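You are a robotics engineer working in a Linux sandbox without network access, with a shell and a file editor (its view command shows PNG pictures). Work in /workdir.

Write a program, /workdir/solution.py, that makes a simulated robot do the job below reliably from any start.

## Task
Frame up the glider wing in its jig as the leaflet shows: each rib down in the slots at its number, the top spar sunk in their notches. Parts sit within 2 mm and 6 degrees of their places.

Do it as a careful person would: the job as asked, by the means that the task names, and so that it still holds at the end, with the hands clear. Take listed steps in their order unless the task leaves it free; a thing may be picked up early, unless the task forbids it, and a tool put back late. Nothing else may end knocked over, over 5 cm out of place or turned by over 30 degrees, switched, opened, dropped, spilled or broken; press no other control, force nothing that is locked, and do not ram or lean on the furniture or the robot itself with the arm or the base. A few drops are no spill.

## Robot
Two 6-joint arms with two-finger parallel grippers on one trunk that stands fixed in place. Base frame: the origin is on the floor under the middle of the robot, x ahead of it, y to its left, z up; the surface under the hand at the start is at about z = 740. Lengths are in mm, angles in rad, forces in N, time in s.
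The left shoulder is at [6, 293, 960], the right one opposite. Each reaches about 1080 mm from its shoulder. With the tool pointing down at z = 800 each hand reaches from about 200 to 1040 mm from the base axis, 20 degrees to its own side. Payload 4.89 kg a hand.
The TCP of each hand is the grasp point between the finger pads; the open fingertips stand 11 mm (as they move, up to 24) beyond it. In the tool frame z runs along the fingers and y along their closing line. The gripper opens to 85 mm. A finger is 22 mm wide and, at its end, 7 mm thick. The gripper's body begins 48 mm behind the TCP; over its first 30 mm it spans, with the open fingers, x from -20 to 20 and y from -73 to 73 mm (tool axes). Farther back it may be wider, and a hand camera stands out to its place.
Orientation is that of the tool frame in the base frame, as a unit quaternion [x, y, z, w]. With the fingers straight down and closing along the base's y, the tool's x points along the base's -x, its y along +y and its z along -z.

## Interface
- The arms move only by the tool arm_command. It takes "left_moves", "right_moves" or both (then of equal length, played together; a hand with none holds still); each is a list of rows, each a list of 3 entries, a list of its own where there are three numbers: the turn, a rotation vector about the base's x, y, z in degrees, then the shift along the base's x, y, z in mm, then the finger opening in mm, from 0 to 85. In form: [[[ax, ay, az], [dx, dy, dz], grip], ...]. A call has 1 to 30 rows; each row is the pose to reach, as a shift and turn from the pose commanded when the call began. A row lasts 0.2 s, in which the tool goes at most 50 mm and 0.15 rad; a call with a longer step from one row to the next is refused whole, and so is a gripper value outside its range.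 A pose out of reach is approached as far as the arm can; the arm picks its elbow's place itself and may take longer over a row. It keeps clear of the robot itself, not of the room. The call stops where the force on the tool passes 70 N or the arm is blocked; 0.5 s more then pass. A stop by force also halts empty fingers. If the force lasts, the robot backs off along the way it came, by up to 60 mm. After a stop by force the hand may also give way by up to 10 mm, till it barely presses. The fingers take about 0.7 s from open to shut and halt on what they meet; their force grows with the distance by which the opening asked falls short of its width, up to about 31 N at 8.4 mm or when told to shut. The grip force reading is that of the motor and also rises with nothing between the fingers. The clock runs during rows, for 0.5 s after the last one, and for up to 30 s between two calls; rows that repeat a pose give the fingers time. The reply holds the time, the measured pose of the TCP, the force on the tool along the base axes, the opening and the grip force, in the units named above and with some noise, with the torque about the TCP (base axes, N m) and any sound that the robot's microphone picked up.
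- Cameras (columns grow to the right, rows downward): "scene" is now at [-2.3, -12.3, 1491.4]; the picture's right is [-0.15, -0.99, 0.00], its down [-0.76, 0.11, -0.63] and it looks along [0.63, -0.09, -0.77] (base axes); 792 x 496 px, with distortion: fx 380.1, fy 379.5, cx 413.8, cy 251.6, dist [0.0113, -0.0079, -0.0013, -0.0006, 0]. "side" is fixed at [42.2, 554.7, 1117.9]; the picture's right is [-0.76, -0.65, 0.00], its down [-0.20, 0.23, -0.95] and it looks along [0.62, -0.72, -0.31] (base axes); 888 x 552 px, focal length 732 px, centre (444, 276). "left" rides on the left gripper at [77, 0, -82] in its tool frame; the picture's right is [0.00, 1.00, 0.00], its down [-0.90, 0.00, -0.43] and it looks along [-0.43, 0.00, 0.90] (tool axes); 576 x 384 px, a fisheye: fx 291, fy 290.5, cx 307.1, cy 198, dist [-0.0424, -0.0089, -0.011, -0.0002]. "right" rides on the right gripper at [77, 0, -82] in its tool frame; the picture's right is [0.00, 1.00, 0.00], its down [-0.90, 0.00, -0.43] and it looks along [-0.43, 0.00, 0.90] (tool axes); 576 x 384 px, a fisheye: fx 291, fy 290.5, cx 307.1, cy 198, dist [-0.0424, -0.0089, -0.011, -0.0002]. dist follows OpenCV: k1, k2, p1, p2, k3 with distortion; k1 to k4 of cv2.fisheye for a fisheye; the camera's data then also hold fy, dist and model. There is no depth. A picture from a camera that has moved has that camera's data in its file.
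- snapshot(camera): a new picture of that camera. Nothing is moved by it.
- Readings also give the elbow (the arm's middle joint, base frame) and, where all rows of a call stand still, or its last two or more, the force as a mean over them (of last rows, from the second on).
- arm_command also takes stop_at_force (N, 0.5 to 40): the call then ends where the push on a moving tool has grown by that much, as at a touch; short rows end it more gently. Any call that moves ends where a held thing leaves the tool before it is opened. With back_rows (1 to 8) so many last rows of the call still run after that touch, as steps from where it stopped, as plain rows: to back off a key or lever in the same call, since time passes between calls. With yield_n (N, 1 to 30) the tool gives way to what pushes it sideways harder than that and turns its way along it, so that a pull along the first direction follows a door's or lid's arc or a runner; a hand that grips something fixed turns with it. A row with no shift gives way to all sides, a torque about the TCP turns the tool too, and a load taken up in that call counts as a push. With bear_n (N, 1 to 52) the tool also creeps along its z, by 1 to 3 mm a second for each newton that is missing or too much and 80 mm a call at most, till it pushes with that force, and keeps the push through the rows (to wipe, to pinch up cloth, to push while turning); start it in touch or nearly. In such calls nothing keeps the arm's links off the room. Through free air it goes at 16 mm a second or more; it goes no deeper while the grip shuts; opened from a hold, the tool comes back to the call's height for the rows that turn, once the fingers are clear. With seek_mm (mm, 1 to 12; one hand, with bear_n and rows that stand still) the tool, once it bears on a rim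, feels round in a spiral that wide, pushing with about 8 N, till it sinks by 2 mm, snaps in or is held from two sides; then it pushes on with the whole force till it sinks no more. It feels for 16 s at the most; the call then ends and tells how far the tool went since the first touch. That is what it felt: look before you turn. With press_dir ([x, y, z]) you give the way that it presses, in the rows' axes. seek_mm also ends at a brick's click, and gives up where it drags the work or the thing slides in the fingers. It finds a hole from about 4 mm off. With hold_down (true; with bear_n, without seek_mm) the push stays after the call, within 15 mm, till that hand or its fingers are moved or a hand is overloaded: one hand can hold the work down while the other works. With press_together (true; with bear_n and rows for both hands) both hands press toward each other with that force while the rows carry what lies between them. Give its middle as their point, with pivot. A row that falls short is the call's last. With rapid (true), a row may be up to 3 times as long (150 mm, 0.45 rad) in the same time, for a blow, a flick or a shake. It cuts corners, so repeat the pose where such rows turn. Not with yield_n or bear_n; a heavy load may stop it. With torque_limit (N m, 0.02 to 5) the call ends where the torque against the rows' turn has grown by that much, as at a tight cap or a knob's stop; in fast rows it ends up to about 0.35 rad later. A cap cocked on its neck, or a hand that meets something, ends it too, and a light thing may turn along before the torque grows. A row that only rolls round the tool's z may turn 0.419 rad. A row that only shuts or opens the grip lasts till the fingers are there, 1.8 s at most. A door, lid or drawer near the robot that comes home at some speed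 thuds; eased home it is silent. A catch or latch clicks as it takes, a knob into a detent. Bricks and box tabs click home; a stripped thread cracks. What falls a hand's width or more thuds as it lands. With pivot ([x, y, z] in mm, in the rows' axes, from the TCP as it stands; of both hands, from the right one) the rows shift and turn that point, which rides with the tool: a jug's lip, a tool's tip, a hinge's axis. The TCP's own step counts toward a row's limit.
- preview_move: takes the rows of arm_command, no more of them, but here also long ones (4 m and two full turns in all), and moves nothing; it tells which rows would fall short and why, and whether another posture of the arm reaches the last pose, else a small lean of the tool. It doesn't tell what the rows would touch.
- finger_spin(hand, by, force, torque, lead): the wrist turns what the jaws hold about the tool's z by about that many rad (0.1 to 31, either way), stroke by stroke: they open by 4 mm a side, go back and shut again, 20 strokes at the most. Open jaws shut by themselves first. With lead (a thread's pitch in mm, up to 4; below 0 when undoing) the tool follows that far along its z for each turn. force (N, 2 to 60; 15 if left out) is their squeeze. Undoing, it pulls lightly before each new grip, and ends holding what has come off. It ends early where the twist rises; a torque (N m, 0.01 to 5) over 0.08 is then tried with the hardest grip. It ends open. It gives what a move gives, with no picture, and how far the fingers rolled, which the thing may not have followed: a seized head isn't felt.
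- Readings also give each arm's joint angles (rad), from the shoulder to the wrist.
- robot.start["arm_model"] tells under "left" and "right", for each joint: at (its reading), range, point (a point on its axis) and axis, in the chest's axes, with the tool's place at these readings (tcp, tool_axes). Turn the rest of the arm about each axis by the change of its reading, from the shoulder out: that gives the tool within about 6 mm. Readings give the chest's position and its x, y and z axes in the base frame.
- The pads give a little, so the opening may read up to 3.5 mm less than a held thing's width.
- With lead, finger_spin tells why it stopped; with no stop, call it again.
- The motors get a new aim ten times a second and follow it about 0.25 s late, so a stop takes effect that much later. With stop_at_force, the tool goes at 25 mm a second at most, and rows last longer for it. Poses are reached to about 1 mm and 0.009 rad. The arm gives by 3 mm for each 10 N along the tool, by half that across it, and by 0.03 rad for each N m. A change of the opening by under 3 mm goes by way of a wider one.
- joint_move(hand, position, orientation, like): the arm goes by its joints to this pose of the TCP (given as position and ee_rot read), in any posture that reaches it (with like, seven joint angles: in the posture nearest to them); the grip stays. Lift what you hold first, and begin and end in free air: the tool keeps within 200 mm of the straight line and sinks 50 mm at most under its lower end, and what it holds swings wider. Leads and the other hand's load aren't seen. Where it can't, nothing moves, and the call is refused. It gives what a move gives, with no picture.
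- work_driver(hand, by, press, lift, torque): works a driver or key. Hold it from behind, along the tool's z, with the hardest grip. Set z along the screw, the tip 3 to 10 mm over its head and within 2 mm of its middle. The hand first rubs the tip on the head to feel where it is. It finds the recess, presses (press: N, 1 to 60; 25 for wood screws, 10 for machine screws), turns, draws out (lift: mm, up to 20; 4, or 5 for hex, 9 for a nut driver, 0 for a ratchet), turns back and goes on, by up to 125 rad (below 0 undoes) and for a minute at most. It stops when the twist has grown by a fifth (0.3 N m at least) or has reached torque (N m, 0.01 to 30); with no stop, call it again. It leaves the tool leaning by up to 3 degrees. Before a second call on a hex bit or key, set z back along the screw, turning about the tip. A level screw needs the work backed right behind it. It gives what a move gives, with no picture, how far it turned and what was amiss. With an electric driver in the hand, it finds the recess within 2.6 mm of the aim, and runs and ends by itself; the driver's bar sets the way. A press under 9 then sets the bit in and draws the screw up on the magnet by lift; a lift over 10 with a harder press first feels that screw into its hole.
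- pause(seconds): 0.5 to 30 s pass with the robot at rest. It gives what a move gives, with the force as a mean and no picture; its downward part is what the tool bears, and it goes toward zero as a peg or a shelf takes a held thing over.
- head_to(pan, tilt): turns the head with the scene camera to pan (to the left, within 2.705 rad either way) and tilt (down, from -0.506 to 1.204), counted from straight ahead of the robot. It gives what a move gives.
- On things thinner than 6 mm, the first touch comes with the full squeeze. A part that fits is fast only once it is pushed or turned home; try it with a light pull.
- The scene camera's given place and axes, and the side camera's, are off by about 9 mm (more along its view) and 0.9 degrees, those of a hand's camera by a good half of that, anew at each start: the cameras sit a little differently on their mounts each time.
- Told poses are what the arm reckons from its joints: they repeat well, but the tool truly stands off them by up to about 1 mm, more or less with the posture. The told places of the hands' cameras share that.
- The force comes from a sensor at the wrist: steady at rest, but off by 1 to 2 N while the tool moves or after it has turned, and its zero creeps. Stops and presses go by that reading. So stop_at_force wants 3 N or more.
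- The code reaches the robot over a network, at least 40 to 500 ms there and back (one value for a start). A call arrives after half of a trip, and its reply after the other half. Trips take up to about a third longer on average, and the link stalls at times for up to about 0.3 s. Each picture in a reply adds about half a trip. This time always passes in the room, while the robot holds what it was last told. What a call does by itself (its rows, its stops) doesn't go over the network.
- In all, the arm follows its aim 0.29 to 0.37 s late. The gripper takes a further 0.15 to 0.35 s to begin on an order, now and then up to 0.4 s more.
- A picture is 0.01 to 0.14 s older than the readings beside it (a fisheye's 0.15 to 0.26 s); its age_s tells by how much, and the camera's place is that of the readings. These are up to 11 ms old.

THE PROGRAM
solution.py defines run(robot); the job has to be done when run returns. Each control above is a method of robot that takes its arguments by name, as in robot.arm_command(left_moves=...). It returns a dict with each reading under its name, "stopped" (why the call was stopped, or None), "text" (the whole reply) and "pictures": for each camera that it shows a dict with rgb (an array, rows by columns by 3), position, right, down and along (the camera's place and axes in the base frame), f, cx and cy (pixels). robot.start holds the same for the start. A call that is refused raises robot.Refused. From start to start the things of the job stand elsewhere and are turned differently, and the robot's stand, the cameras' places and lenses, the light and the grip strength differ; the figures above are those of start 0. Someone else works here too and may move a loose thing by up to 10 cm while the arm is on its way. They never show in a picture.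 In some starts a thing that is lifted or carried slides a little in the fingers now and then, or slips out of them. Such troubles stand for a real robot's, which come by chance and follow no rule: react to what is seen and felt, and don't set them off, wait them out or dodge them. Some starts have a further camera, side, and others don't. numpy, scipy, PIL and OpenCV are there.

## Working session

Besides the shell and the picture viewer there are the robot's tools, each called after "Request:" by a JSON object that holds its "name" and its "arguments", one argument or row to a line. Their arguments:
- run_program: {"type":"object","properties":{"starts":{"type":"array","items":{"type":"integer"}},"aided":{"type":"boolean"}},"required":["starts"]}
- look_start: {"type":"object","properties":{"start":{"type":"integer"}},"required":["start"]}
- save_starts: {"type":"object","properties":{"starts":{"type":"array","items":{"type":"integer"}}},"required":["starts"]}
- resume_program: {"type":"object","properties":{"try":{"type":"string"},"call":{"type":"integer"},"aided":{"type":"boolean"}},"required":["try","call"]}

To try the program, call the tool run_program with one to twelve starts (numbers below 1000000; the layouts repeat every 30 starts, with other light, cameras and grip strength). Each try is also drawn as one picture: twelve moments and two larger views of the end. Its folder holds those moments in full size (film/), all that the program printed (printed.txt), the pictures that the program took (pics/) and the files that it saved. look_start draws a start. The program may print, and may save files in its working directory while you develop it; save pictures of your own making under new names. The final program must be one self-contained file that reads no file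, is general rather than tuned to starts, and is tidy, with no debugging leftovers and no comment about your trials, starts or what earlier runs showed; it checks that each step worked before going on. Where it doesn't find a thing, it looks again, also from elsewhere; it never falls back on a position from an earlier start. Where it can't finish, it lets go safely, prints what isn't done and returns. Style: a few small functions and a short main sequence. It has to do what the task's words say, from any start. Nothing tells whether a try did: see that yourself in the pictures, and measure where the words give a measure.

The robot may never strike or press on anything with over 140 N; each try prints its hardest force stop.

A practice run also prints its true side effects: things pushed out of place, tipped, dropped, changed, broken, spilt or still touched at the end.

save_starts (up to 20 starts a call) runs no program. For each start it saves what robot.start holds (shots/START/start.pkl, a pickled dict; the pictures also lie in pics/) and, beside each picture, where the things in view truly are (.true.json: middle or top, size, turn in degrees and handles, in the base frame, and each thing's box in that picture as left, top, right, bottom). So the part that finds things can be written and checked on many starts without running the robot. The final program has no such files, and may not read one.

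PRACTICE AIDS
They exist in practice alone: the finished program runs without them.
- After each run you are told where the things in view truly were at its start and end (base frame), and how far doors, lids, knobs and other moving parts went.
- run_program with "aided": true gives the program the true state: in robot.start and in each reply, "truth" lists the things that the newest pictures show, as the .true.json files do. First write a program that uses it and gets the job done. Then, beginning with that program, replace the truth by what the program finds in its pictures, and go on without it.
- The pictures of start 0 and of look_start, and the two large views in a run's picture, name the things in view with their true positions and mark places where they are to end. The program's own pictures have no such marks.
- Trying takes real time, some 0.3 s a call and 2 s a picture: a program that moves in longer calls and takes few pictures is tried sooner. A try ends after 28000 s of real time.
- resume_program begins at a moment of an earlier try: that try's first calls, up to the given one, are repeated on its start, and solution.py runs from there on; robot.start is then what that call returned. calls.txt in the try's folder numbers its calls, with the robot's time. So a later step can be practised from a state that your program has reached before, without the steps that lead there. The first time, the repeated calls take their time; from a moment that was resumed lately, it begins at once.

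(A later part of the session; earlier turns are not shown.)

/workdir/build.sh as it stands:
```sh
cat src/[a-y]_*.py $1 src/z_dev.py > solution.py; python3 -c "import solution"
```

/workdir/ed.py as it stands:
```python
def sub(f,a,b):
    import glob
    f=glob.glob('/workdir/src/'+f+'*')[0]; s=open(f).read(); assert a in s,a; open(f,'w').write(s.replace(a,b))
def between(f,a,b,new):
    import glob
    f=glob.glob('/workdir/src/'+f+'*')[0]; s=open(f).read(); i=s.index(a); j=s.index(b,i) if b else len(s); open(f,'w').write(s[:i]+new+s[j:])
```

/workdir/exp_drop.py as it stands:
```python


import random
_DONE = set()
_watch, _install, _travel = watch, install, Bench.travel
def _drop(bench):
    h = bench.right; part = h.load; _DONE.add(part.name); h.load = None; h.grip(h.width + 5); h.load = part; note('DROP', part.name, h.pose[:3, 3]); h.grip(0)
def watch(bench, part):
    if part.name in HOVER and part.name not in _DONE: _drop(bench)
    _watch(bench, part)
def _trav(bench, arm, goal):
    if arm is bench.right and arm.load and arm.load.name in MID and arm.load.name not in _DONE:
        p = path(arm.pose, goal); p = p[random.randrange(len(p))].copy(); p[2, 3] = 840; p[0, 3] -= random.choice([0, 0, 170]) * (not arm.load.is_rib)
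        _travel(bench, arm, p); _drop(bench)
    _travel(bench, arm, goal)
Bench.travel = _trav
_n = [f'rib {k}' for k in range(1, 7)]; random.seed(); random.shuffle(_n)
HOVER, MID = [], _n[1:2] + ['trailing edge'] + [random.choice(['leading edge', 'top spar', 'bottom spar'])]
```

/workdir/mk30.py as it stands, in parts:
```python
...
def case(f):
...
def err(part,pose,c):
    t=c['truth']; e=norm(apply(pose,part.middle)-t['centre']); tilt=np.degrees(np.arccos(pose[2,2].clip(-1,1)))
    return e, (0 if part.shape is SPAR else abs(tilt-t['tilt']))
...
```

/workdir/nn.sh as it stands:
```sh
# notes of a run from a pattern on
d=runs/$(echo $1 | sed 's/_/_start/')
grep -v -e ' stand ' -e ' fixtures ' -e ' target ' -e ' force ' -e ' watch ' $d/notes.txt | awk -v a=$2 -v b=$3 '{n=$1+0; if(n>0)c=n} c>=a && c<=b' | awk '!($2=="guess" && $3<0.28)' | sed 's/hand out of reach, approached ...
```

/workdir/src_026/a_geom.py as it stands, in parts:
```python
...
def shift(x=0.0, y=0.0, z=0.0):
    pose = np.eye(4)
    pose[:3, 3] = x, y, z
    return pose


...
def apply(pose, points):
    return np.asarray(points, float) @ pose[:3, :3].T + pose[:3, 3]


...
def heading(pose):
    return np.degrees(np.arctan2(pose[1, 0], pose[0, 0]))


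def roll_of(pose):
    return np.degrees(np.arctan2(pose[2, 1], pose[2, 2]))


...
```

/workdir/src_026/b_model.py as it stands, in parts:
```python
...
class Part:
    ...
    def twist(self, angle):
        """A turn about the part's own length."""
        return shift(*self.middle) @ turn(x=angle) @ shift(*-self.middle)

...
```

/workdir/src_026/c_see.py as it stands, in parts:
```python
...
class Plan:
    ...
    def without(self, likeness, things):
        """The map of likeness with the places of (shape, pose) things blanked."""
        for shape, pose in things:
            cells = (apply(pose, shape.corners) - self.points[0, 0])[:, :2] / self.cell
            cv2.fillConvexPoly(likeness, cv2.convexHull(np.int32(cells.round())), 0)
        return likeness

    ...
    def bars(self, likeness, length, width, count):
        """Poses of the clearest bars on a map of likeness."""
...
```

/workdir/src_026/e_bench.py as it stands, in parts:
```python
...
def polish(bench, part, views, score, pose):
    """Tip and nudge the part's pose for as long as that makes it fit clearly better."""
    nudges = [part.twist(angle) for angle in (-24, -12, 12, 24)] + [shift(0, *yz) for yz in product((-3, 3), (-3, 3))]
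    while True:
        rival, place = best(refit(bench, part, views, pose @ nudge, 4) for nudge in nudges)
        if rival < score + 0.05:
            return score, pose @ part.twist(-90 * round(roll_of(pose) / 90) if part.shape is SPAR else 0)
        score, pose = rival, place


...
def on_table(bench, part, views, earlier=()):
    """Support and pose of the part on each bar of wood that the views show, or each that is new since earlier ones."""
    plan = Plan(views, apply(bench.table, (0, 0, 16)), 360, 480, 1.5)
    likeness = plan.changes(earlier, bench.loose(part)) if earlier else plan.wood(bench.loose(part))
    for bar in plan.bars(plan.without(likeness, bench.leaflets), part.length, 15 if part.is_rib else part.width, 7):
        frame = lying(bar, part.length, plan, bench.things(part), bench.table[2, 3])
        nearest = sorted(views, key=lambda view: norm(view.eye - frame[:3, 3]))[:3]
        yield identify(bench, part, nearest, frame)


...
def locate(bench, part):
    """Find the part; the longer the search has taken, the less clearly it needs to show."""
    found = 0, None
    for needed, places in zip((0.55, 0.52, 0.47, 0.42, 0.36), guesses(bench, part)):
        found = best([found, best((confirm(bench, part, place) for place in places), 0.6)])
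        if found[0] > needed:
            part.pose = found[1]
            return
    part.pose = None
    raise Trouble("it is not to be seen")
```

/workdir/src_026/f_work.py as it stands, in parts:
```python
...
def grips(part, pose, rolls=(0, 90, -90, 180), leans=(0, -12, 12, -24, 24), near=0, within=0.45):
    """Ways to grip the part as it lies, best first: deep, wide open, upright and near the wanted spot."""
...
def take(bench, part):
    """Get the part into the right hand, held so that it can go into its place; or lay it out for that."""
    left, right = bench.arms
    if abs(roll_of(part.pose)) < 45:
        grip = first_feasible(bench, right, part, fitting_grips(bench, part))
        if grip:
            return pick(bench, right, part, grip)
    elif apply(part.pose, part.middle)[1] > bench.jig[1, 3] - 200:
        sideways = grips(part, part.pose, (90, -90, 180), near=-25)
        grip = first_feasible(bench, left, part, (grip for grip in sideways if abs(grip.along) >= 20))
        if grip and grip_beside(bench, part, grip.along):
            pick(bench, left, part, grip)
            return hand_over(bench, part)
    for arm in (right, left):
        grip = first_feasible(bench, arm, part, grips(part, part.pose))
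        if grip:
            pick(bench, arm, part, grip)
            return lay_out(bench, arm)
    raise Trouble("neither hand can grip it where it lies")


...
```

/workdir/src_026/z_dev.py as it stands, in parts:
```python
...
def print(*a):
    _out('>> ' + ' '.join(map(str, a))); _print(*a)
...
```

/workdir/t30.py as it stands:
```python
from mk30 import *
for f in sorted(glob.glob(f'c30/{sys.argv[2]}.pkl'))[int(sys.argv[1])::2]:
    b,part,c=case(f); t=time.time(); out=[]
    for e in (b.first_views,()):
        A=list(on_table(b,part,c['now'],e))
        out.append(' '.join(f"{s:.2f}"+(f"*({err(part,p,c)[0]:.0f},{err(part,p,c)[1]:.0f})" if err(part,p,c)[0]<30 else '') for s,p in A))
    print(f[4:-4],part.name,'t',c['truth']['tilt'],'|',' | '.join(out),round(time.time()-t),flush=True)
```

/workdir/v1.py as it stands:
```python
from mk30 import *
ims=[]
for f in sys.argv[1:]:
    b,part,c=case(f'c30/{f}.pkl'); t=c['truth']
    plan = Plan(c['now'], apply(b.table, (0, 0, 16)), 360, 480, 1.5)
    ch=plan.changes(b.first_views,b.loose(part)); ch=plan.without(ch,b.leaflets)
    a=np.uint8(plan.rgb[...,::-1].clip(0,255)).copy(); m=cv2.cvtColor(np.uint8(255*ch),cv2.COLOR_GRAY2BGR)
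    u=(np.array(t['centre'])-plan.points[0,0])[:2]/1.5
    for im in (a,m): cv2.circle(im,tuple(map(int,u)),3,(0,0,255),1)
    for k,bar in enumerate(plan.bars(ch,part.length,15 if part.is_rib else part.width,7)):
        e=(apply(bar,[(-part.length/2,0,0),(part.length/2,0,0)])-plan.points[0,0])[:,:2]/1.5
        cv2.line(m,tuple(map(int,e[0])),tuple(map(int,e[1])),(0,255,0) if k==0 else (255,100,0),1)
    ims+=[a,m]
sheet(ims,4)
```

View /workdir/pics/a.png

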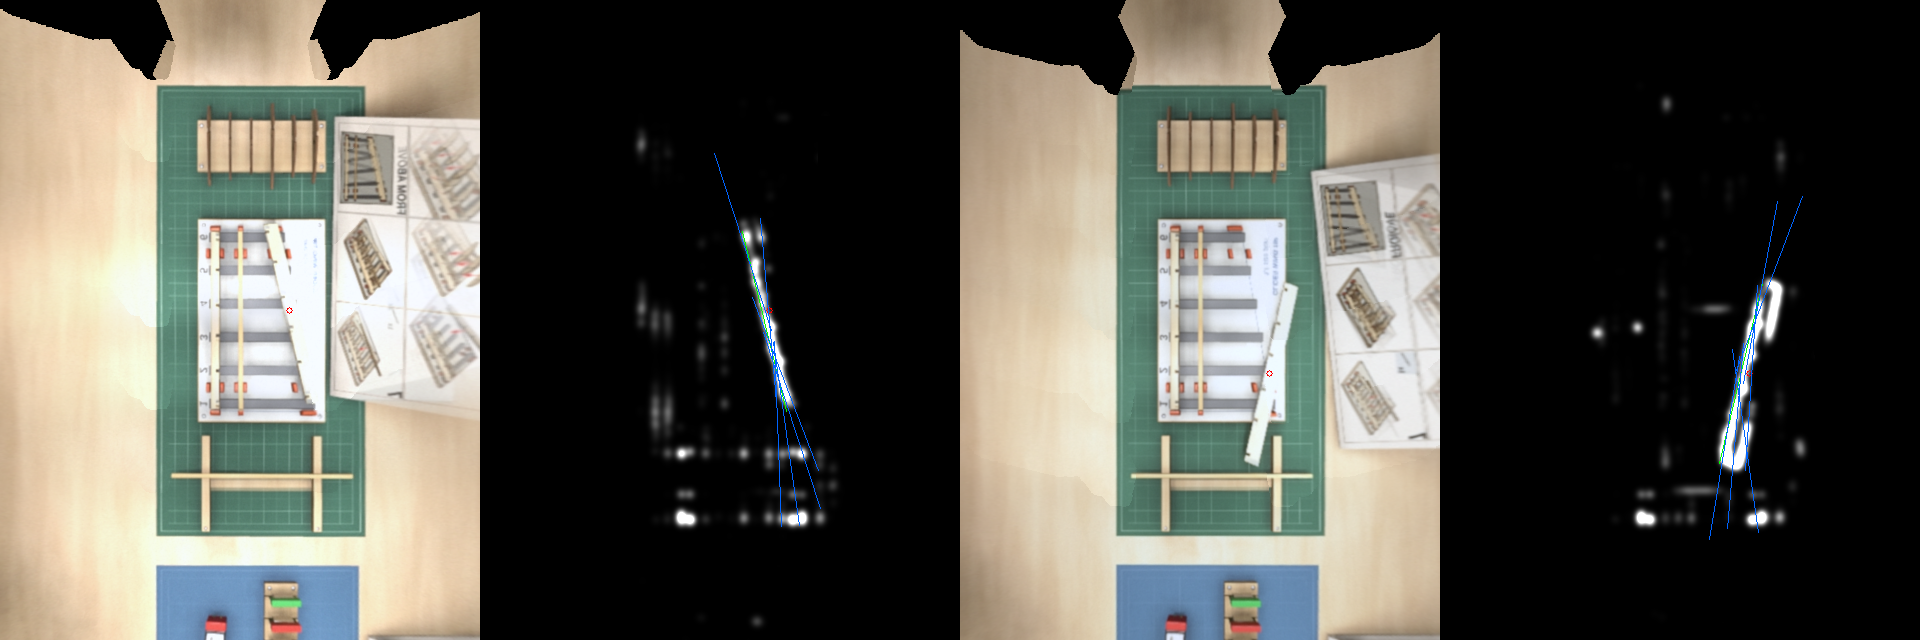

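```bash
cd /workdir && python3 - <<'E'
from ed import *
sub('e_','''    for bar in plan.bars(plan.without(likeness, bench.leaflets), part.length, 15 if part.is_rib else part.width, 7):
''','''    bars = plan.bars(plan.without(likeness, bench.leaflets), part.length, 15 if part.is_rib else part.width, 7)
    if earlier and part.width > 10:  # on a pale ground only one edge of a broad strip may show
        bars[5:] = [bars[0] @ shift(y=side * part.width) for side in (-0.45, 0.45)]
    for bar in bars:
''')
sub('e_','''            return score, pose @ part.twist(-90 * round(roll_of(pose) / 90) if part.shape is SPAR else 0)
''','''            return score, pose @ part.twist(-90 * round(roll_of(pose) / 90) if part.shape is SPAR else 0)
''')
sub('e_','''            part.pose = found[1]
            return
''','''            askew = (roll_of(found[1]) + 45) % 90 - 45
            part.pose = found[1] @ part.twist(-askew if abs(askew) < 3 else 0)
            return
''')
sub('f_','grips(part, part.pose, (90, -90, 180), near=-25)','grips(part, part.pose, (90, -90, 180), (0, -12, 12), near=-25)')
E
python3 -c "import off"; export OMP_NUM_THREADS=1; (python3 t30.py 0 '022_99_161' & python3 t30.py 0 '022_120_144'; wait)
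```

```text
022_120_144 trailing edge t 15 | 0.19 0.16*(18,8) 0.17 0.15 0.07 0.51*(3,154) 0.19 | 0.06 0.10 0.18 0.17 0.19 0.13 0.24 126
022_99_161 trailing edge t 0 | 0.32*(8,89) 0.15 0.21*(3,1) 0.13 0.12 0.56*(2,0) 0.10 | 0.12 0.35*(8,89) 0.08 0.28 0.17 0.06 0.14 140
```

```bash
cd /workdir && grep -c "neither hand" runs/*/notes.txt | grep -v ':0'; grep -h '^>>' runs/01[4-9]*/notes.txt runs/02[0-2]*/notes.txt | grep -v cpu | sed 's/rib [0-9]/rib/' | cut -c1-90 | sort | uniq -c | sort -rn | head -40; df -h . | tail -1; du -sh runs
```

```text
runs/013_start86/notes.txt:4
runs/013_start89/notes.txt:7
runs/014_start70/notes.txt:3
runs/014_start89/notes.txt:1
runs/017_start27/notes.txt:5
runs/019_start119/notes.txt:8
runs/019_start120/notes.txt:8
runs/019_start131/notes.txt:7
runs/019_start135/notes.txt:8
runs/019_start99/notes.txt:8
runs/022_start120/notes.txt:8
runs/022_start136/notes.txt:1
     48 >> trailing edge: neither hand can grip it where it lies
     48 >> rib: it slipped out of the fingers
     21 >> trailing edge: it slipped out of the fingers
     13 >> rib: the fingers did not get hold of it
     13 >> bottom spar: it slipped out of the fingers
     11 >> trailing edge: the fingers did not get hold of it
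     10 >> Stopped: the trailing edge could not be fitted. Not in place: trailing edge, rib, rib 2
      8 >> leading edge: it slipped out of the fingers
      6 >> leading edge: the fingers did not get hold of it
      5 >> bottom spar: neither hand can grip it where it lies
      4 >> rib: the left arm was stopped on its way
      4 >> rib: neither hand can grip it where it lies
      4 >> rib: it has been moved
      3 >> rib: it is not to be seen
      3 >> Not done: the leading edge could not be fitted.
      2 >> trailing edge: it is not to be seen
      2 >> top spar: it slipped out of the fingers
      2 >> Not done: the rib could not be fitted.
      1 >> trailing edge: it cannot be made out in the fingers
      1 >> leading edge: the right arm was stopped on its way
      1 >> leading edge: it is not to be seen
      1 >> leading edge: it has been moved
      1 >> leading edge: it cannot be made out in the fingers
      1 >> bottom spar: the fingers did not get hold of it
      1 >> Stopped: the rib could not be fitted. Not in place: rib 6, top spar.
      1 >> Stopped: the rib could not be fitted. Not in place: rib 3, rib 4, rib 5, rib 6, top spa
      1 >> Stopped: the rib could not be fitted. Not in place: rib 1, rib 2, rib 3, rib 4, rib 5, 
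      1 >> Stopped: the bottom spar could not be fitted. Not in place: bottom spar, trailing edge,
/dev/vda        252G   17G   66G  20% /
12G	runs
```

```bash
cd /workdir && cat exp_te2.py exp_resume.py; cat rp.py
```

```text
import numpy as np
from scipy.spatial.transform import Rotation as R
def run(robot):
    S = dict(robot.start)
    def cmd(d, g, n=1, rot=(0,0,0), **k):
        d = np.array(d, float); n = max(n, int(np.linalg.norm(d)/40)+1, int(np.linalg.norm(rot)/8)+1)
        S.update(robot.arm_command(right_moves=[[(np.array(rot)*(i+1)/n).tolist(), (d*(i+1)/n).tolist(), g] for i in range(n)], **k))
    P = lambda: np.array(S['right_position'])
    def te():
        return [t for t in robot.snapshot(camera='right')['truth'] if 'trail' in t['name']][0]
    cmd((0,0,40),0); cmd(np.array((430,-100,840))-P(),0); cmd(np.array((430,-100,767))-P(),0,6); cmd((0,0,0),32,3); cmd((0,0,15),32)
    modes = MODES
    res = {m: [] for m in modes}
    for k in range(5):
        for m in modes:
            op, z, tgt, bear = m
            t = te(); tool = R.from_quat(S['right_ee_rot']).as_matrix(); want = (R.from_euler('z', t['yaw']-10.2, degrees=True)*R.from_euler('y',180,degrees=True)).as_matrix()
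            if t['centre'][0] > 505: print('drifted'); break
            cmd(np.r_[t['centre'][:2], 779]-P(), op, 3, rot=R.from_matrix(want@tool.T).as_rotvec(degrees=True))
            cmd((0,0,z-P()[2]), op, 5); F = S['right_force'][2]; z0 = P()[2]
            bear and cmd((0,0,0), bear, 3); cmd((0,0,0), tgt, 3); F1 = S['right_force'][2]; z1=P()[2]
            cmd((0,0,15), tgt, 3); cmd((0,0,0), 0, 3); ok = S['right_gripper_width'] > 17
            res[m].append(f"{'OK' if ok else '--'} z{z0:.1f}>{z1:.1f} F{F:.0f}>{F1:.0f}")
            if ok:
                cmd(np.array((430,-100,778))-P(),0,3); cmd((0,0,767-P()[2]),0,3); cmd((0,0,0),32,3); cmd((0,0,15),32)
            else: cmd((0,0,0),32,2)
    for m in modes: print(m, *res[m], sep=' | ')
MODES=[(32,762.5,0,24),(32,763.4,0,24),(32,762.5,0,23),(27,762.5,0,0),(32,762,0,0),(32,762,17.5,0)]


def build(bench):
    for p in bench.parts[:2]: p.pose = bench.jig @ p.home
    if bench.parts[-1].pose is not None and bench.parts[-1].pose[1, 3] < bench.jig[1, 3] + 20: bench.parts[-1].pose = None
    install(bench, bench.parts[2])
from off import *
import lib
def _fmt(x):
    if isinstance(x, np.ndarray): return '[' + ' '.join(f'{v:.1f}' for v in x.ravel()) + ']'
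    return f'{x:.2f}' if isinstance(x, (float, np.floating)) else str(x)
lib.note=lambda *a,**k: None
def replay(d,keep=lambda n: False):
    """bench after calibration, and all views with corrected poses"""
    d='runs/'+d.replace('_','_start'); log,V=load(d,lambda n: n<50 or keep(n))
    b=Bench(type('R',(),{'start':log[0][2]}))
    for l in open(d+'/notes.txt'):
        if ' jig ' in l and '[' in l:
            J,E=[from_vector(np.array(x.split(']')[0].split(),float)) for x in l.split('[')[1:3]]
            arm=b.left if 'left' in l else b.right
            if arm is b.right: b.jig=levelled(J)
            arm.frame,arm.mount_error=b.jig@inv(J),E; n0=int(l.split()[0])
    b.fixtures=[(JIG,b.jig)]
    for v in V:
        arm=getattr(b,v.side); setE(v,arm.mount_error); v.pose=arm.frame@v.pose
    b.first_views=[v for v in V if v.n>n0][:6]
    return b,V,log
def truth_of(views,part):
    key='rib' if part.is_rib else 'spar' if 'spar' in part.name else part.name
    return [t for v in views for t in v.truth if key in t['name']]
def desc(part,score,pose,views):
    c=apply(pose,part.middle); T=truth_of(views,part)
    e=min((c-t['centre'] for t in T),key=norm) if T else np.full(3,999.)
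    return f"{'TRUE ' if norm(e)<5 else 'false'} {score:.2f} @{_fmt(c)} h{heading(pose):.0f} r{roll_of(pose):.0f}"+(f" e{_fmt(e)}" if norm(e)<40 else '')
```

```bash
cd /workdir && cat > v2.py <<'E'
from mk30 import *
for f in sorted(glob.glob(f'c30/*.pkl'))[int(sys.argv[1])::2]:
    b,part,c=case(f)
    if not c['close']: print(f[4:-4],part.name,'no close', np.array(c['truth']['centre'])-b.jig[:3,3], c['truth']['yaw'], c['truth']['tilt']); continue
    part.pose=min((p for p,_ in c['close']),key=lambda p: sum(err(part,p,c)))
    if sum(err(part,part.pose,c))>20: print(f[4:-4],part.name,'bad pose'); continue
    r=[]
    lib.pick=lambda b,arm,p,g: r.append(arm.side); lib.hand_over=lambda *a: r.append('hand'); lib.lay_out=lambda *a: r.append('lay')
    try: take(b,part)
    except Trouble: print(f[4:-4],part.name,'NONE',apply(inv(b.jig)@part.pose,part.middle),heading(part.pose),roll_of(part.pose),flush=True)
    else: print('ok',part.name.split()[0],*r)
E
export OMP_NUM_THREADS=1; (python3 v2.py 0 > o0 & python3 v2.py 1 > o1; wait); cat o0 o1 | sort | uniq -c
```

```text
      1 014_64_66 leading edge bad pose
      1 014_70_263 rib 4 no close [  -9.  -219.7   -1.5] -17.0 0
      1 014_74_234 rib 3 no close [ 104.4 -239.9   -0.8] -7.0 0
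      1 018_119_402 rib 6 no close [-152.8  -28.2  -20.4] -157.0 90
      1 018_93_137 trailing edge bad pose
      1 018_94_139 trailing edge bad pose
      1 022_120_144 trailing edge bad pose
      1 022_136_116 trailing edge bad pose
      1 022_99_161 trailing edge no close [ 74.1 -13.7   8.2] -93.0 0
     11 ok bottom right
      3 ok leading left hand
      3 ok leading right
      1 ok leading right lay
     11 ok rib left hand
     20 ok rib right
      7 ok rib right lay
      1 ok top right
      7 ok trailing left hand
      8 ok trailing right
      1 ok trailing right lay
```

```bash
cd /workdir && sh nn.sh 017_27 60 140 | cut -c1-130 | tail -32; echo; sh nn.sh 022_136 110 150 | cut -c1-130; sh nn.sh 014_70 225 300 | cut -c1-130 | tail -20
```

```text
68 confirm leading edge 0.54 @[491.0 -17.5 748.9] h90 r-90 err[-0.0 2.5 2.9] y90 t90
84 pick left 0.68 grip [-30.0 -17.8 7.3 90.0 -0.0 -0.0] 14.60 27 @[491.5 -17.5 748.9] h90 r-91 err[0.5 2.5 2.9] y90 t90
  [86] stopped in row 7 (left hand): touch
87 width 13.30 [0.4 -0.4 0.6 -0.1 0.2 0.0]
89 present -90.00 [0.8 0.1 -0.2 0.1 0.2 -0.3] [0.3 0.4 0.0 1.5 1.5 0.9 2.5]
93 offered 0.49 [1.2 -2.0 1.9 -12.3 -0.1 -0.3] @[449.2 -19.9 1021.3] h135 r-57 err[0.2 3.1 4.3] y135 t51
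95 pick right 0.38 grip [0.0 0.0 21.9 0.0 -0.0 0.0] 13.10 33 @[449.1 -20.0 1021.1] h135 r-57 err[0.1 3.0 4.1] y135 t51
98 width 13.30 [0.9 0.2 -0.2 -0.4 -0.0 -0.5]
98 taken [0.4 0.0 0.0 2.4 3.5 1.3 -1.8] [-0.3 -0.1 0.1]
118 seated 0.66 [0.3 0.1 0.5 -0.0 -0.0 -0.1] [0.3 0.3 0.6] @[557.3 -87.8 770.9] h-90 r-0 err[0.3 2.2 3.9] y-90 t0
123 confirm bottom spar 0.70 @[626.1 173.4 756.5] h-0 r-12 err[0.1 2.4 1.5] y0 t0
125 pick right 0.61 grip [0.0 0.0 21.9 0.0 -0.0 0.0] 6.00 18 @[626.1 173.1 756.6] h-0 r-12 err[0.1 2.1 1.6] y0 t0
128 width 6.00 [-0.3 -0.3 0.0 0.3 -0.3 -0.2]

116 guess 0.30 @[603.5 -455.3 744.6] h0 r-0 err[-48.5 -430.3 -25.4] y-67 t90
120 confirm trailing edge 0.19 @[602.8 -455.2 743.4] h0 r-0 err[-49.2 -430.2 -26.6] y-67 t90
124 confirm trailing edge 0.30 @[800.4 -80.9 743.7] h90 r-0 err[148.4 -55.9 -26.3] y-67 t90
137 guess 0.38 @[824.1 -191.6 743.0] h92 r-166 err[172.1 -166.6 -27.0] y-67 t90
137 guess 0.33 @[655.0 -26.0 761.6] h113 r-166 err[3.0 -1.0 -8.4] y-67 t90
137 guess 0.29 @[789.3 -126.9 752.2] h-91 r-166 err[137.3 -101.9 -17.8] y-67 t90
142 confirm trailing edge 0.39 @[824.2 -139.7 743.7] h-87 r0 err[172.2 -114.7 -26.3] y-67 t90
146 confirm trailing edge 0.24 @[647.3 -14.4 762.4] h-68 r-166 err[-4.7 10.6 -7.6] y-67 t90
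150 confirm trailing edge 0.26 @[793.0 -68.0 757.9] h-92 r-166 err[141.0 -43.0 -12.1] y-67 t90
>> rib 4: it slipped out of the fingers
263 guess 0.64 @[824.4 -183.8 763.0] h94 r-22 err[239.4 126.2 3.0] y-17 t0
263 guess 0.57 @[673.6 -348.6 756.7] h90 r0 err[88.6 -38.6 -3.3] y-17 t0
263 guess 0.54 @[566.1 -64.2 791.9] h89 r4 err[-18.9 245.8 31.9] y-17 t0
263 guess 0.42 @[564.5 -136.6 776.2] h90 r6 err[-20.5 173.4 16.2] y-17 t0
263 guess 0.40 @[603.1 -17.8 772.5] h2 r-95 err[18.1 292.2 12.5] y-17 t0
263 guess 0.37 @[710.5 -144.0 758.4] h90 r-73 err[125.5 166.0 -1.6] y-17 t0
263 guess 0.33 @[648.5 155.1 759.5] h-2 r30 err[63.5 465.1 -0.5] y-17 t0
263 guess 0.31 @[607.0 -231.4 752.4] h-180 r85 err[22.0 78.6 -7.6] y-17 t0
  [267] right : row 9 (row 9: the arm is stretched; short by 9.0 mm and 0.087 rad)
268 confirm rib 4 0.43 @[826.7 -182.1 761.3] h-89 r7 err[241.7 127.9 1.3] y-17 t0
272 confirm rib 4 0.41 @[674.1 -348.3 755.0] h90 r-1 err[89.1 -38.3 -5.0] y-17 t0
276 confirm rib 4 0.31 @[566.5 -52.1 794.8] h83 r20 err[-18.5 257.9 34.8] y-17 t0
289 guess 0.63 @[817.5 -212.4 747.4] h-85 r48 err[232.5 97.6 -12.6] y-17 t0
289 guess 0.59 @[673.6 -348.5 756.4] h90 r0 err[88.6 -38.5 -3.6] y-17 t0
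289 guess 0.43 @[710.1 -190.2 756.6] h-90 r77 err[125.1 119.8 -3.4] y-17 t0
289 guess 0.42 @[671.6 50.6 752.3] h-180 r-89 err[86.6 360.6 -7.7] y-17 t0
289 guess 0.35 @[605.0 -231.6 752.8] h-0 r-85 err[20.0 78.4 -7.2] y-17 t0
294 confirm rib 4 0.35 @[816.5 -181.6 749.7] h-88 r25 err[231.5 128.4 -10.3] y-17 t0
298 confirm rib 4 0.47 @[674.0 -348.2 755.1] h90 r1 err[89.0 -38.2 -4.9] y-17 t0
```

```bash
cd /workdir && sh nn.sh 017_27 140 400 | grep -v guess | cut -c1-130 | tail -32; sh nn.sh 022_136 150 400 | grep -v guess| cut -c1-130 | head -30; python3 v1.py 022_136_116 018_119_402
```

```text
298 seated 0.53 [-0.9 0.1 -0.2 -0.2 -0.2 -0.4] [0.9 0.4 0.3] @[608.8 -112.5 773.4] h-0 r-0 err[-0.2 2.5 2.4] y-90 t0
302 confirm rib 5 0.66 @[675.5 -350.2 757.5] h90 r-0 err[1.5 1.8 2.5] y0 t0
304 pick right 0.65 grip [10.6 0.0 32.8 0.0 -0.0 0.0] 3.00 15 @[674.8 -350.2 757.4] h90 r-0 err[0.8 1.8 2.4] y0 t0
307 width 2.70 [0.2 0.3 -0.7 0.0 0.4 0.3]
322 seated 0.57 [-0.9 -0.1 0.2 -0.1 0.2 -0.3] [0.8 0.3 0.3] @[604.4 -162.7 773.7] h-0 r-0 err[-0.6 2.3 2.7] y-90 t0
326 confirm rib 6 0.72 @[611.4 -350.1 757.4] h90 r-0 err[1.4 1.9 2.4] y0 t0
328 pick right 0.51 grip [6.1 0.0 32.8 0.0 -0.0 0.0] 3.00 15 @[610.9 -350.1 757.4] h90 r-0 err[0.9 1.9 2.4] y0 t0
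331 width 2.70 [0.2 0.1 -0.5 0.1 0.2 -0.1]
346 seated 0.54 [-0.7 -0.2 0.3 0.0 -0.0 -0.0] [0.8 0.2 0.3] @[599.9 -212.7 773.9] h-0 r0 err[-0.1 2.3 2.9] y-90 t0
355 inspected 0.74 [0.8 0.0 0.3 -0.0 0.0 -0.2] [0.8 0.6 0.3] @[557.2 -88.3 770.7] h-90 r-0 err[0.2 1.7 3.7] y-90 t0
355 inspected 0.71 [-0.4 -0.1 0.1 -0.0 -0.0 -0.3] [0.4 0.7 0.2] @[594.6 -87.1 766.2] h-90 r-0 err[0.6 1.9 3.2] y-90 t0
355 inspected 0.74 [0.3 0.1 0.3 0.1 0.0 0.1] [0.3 0.4 0.4] @[670.1 -88.0 767.1] h-100 r0 err[0.1 2.0 3.1] y-90 t0
355 inspected 0.69 [0.2 -0.0 -0.2 0.0 0.2 0.1] [0.2 0.1 0.5] @[623.6 37.5 773.3] h0 r0 err[0.6 2.5 2.3] y-90 t0
355 inspected 0.72 [0.1 -0.3 -0.2 0.0 0.2 0.2] [0.1 0.4 0.5] @[619.0 -12.8 773.3] h0 r0 err[1.0 2.2 2.3] y-90 t0
355 inspected 0.75 [-0.1 -0.4 0.0 0.0 -0.1 0.1] [0.1 0.5 0.1] @[614.2 -62.9 773.7] h0 r0 err[0.2 2.1 2.7] y-90 t0
355 inspected 0.71 [-0.4 -0.4 0.1 -0.2 -0.2 0.1] [0.5 0.4 0.3] @[609.3 -112.9 773.8] h-0 r-0 err[0.3 2.1 2.8] y-90 t0
355 inspected 0.64 [-0.3 -0.3 0.4 -0.0 -0.2 0.1] [0.4 0.3 0.6] @[604.8 -162.8 774.0] h-0 r-0 err[-0.2 2.2 3.0] y-90 t0
355 inspected 0.71 [-0.7 -0.0 0.3 0.0 -0.0 0.0] [0.7 0.0 0.3] @[600.0 -212.5 773.9] h-0 r0 err[-0.0 2.5 2.9] y-90 t0
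359 confirm top spar 0.73 @[626.3 146.0 756.7] h-0 r0 err[0.3 3.0 1.7] y0 t0
361 pick right 0.61 grip [0.0 0.0 21.9 0.0 -0.0 0.0] 6.00 18 @[626.3 145.6 756.7] h-0 r0 err[0.3 2.6 1.7] y0 t0
364 width 6.00 [0.1 0.7 -1.1 -0.4 0.2 -0.0]
391 seated 0.76 [-0.0 0.2 -0.0 0.0 -0.0 0.0] [0.0 0.3 0.1] @[594.9 -87.5 781.1] h-90 r0 err[0.9 2.5 3.1] y-90 t0
400 inspected 0.77 [0.1 0.0 0.2 -0.0 -0.1 -0.2] [0.1 0.5 0.6] @[557.2 -87.5 770.6] h-90 r-0 err[0.2 2.5 3.6] y-90 t0
400 inspected 0.38 [-0.5 0.2 0.3 -0.0 -0.1 -0.1] [0.5 0.5 0.6] @[594.9 -87.0 766.4] h-90 r-0 err[0.9 2.0 3.4] y-90 t0
400 inspected 0.76 [-0.3 0.3 0.3 0.0 -0.1 0.0] [0.3 0.3 0.5] @[670.4 -87.4 767.1] h-100 r0 err[0.4 2.6 3.1] y-90 t0
400 inspected 0.71 [0.1 0.0 -0.2 -0.0 0.3 0.1] [0.2 0.2 0.6] @[623.6 37.5 773.3] h0 r-0 err[0.6 2.5 2.3] y-90 t0
400 inspected 0.69 [-0.1 -0.1 -0.4 0.0 -0.0 0.0] [0.1 0.2 0.5] @[618.8 -12.7 773.2] h-0 r0 err[-0.2 2.3 2.2] y-90 t0
400 inspected 0.72 [-0.1 -0.4 -0.2 0.0 -0.1 0.2] [0.1 0.5 0.3] @[614.2 -62.9 773.4] h0 r0 err[0.2 2.1 2.4] y-90 t0
400 inspected 0.69 [-0.1 -0.4 -0.2 -0.0 0.0 0.2] [0.1 0.5 0.2] @[609.6 -112.9 773.4] h0 r-0 err[0.6 2.1 2.4] y-90 t0
400 inspected 0.66 [-0.2 -0.5 -0.1 -0.0 -0.0 0.1] [0.2 0.5 0.1] @[605.0 -163.0 773.5] h0 r-0 err[0.0 2.0 2.5] y-90 t0
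400 inspected 0.70 [0.3 -0.3 -0.1 0.0 0.0 0.0] [0.3 0.4 0.2] @[600.9 -212.9 773.5] h-0 r0 err[-0.1 2.1 2.5] y-90 t0
400 inspected 0.72 [0.3 0.2 0.2 0.0 -0.0 0.1] [0.3 0.4 0.3] @[594.8 -87.8 781.3] h-90 r0 err[0.8 2.2 3.3] y-90 t0
150 confirm trailing edge 0.26 @[793.0 -68.0 757.9] h-92 r-166 err[141.0 -43.0 -12.1] y-67 t90
  [167] right : row 9 (row 9: the arm is stretched; short by 3.0 mm and 0.035 rad)
168 confirm trailing edge 0.19 @[797.4 -135.3 751.0] h88 r-0 err[145.4 -110.3 -19.0] y-67 t90
172 confirm trailing edge 0.22 @[609.2 -455.3 743.4] h0 r-0 err[-42.8 -430.3 -26.6] y-67 t90
>> trailing edge: neither hand can grip it where it lies
176 confirm trailing edge 0.34 @[823.7 -139.7 743.6] h-87 r0 err[171.7 -114.7 -26.4] y-67 t90
193 confirm trailing edge 0.26 @[657.0 -27.6 761.0] h114 r-166 err[5.0 -2.6 -9.0] y-67 t90
197 confirm trailing edge 0.28 @[656.6 -24.9 760.5] h-67 r-25 err[4.6 0.1 -9.5] y-67 t90
201 confirm trailing edge 0.28 @[805.6 -187.6 744.2] h-87 r-166 err[153.6 -162.6 -25.8] y-67 t90
  [218] right : row 9 (row 9: the arm is stretched; short by 8.0 mm and 0.087 rad)
219 confirm trailing edge 0.21 @[793.8 -57.7 758.1] h90 r-0 err[141.8 -32.7 -11.9] y-67 t90
223 confirm trailing edge 0.17 @[541.0 -93.7 753.1] h90 r-166 err[-111.0 -68.7 -16.9] y-67 t90
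227 confirm trailing edge 0.22 @[802.4 -211.0 751.9] h94 r0 err[150.4 -186.0 -18.1] y-67 t90
231 confirm trailing edge 0.27 @[671.2 -69.0 771.7] h-65 r-0 err[19.2 -44.0 1.7] y-67 t90
247 confirm trailing edge 0.15 @[585.5 -455.5 743.4] h0 r-0 err[-66.5 -430.5 -26.6] y-67 t90
251 confirm trailing edge 0.22 @[795.1 -96.0 754.9] h-90 r-166 err[143.1 -71.0 -15.1] y-67 t90
>> trailing edge: it is not to be seen
>> Stopped: the trailing edge could not be fitted. Not in place: trailing edge, rib 1, rib 2, rib 3, rib 4, rib 5, rib 6, top spar
>> cpu 318 calls 253 pics 114
```

View /workdir/pics/a.png

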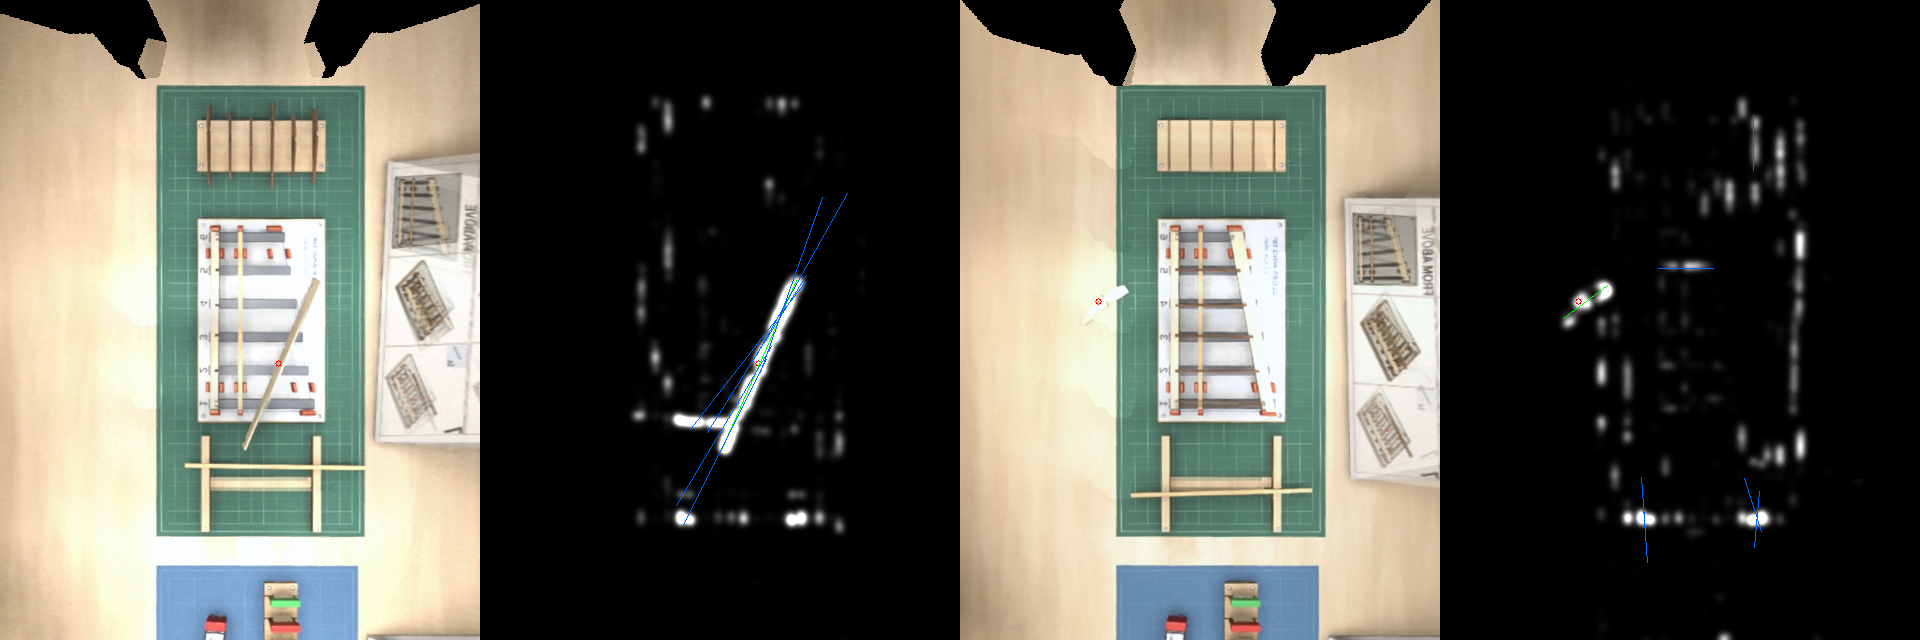

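```bash
cd /workdir && sh build.sh exp_drop.py
```

```text
(no output)
```

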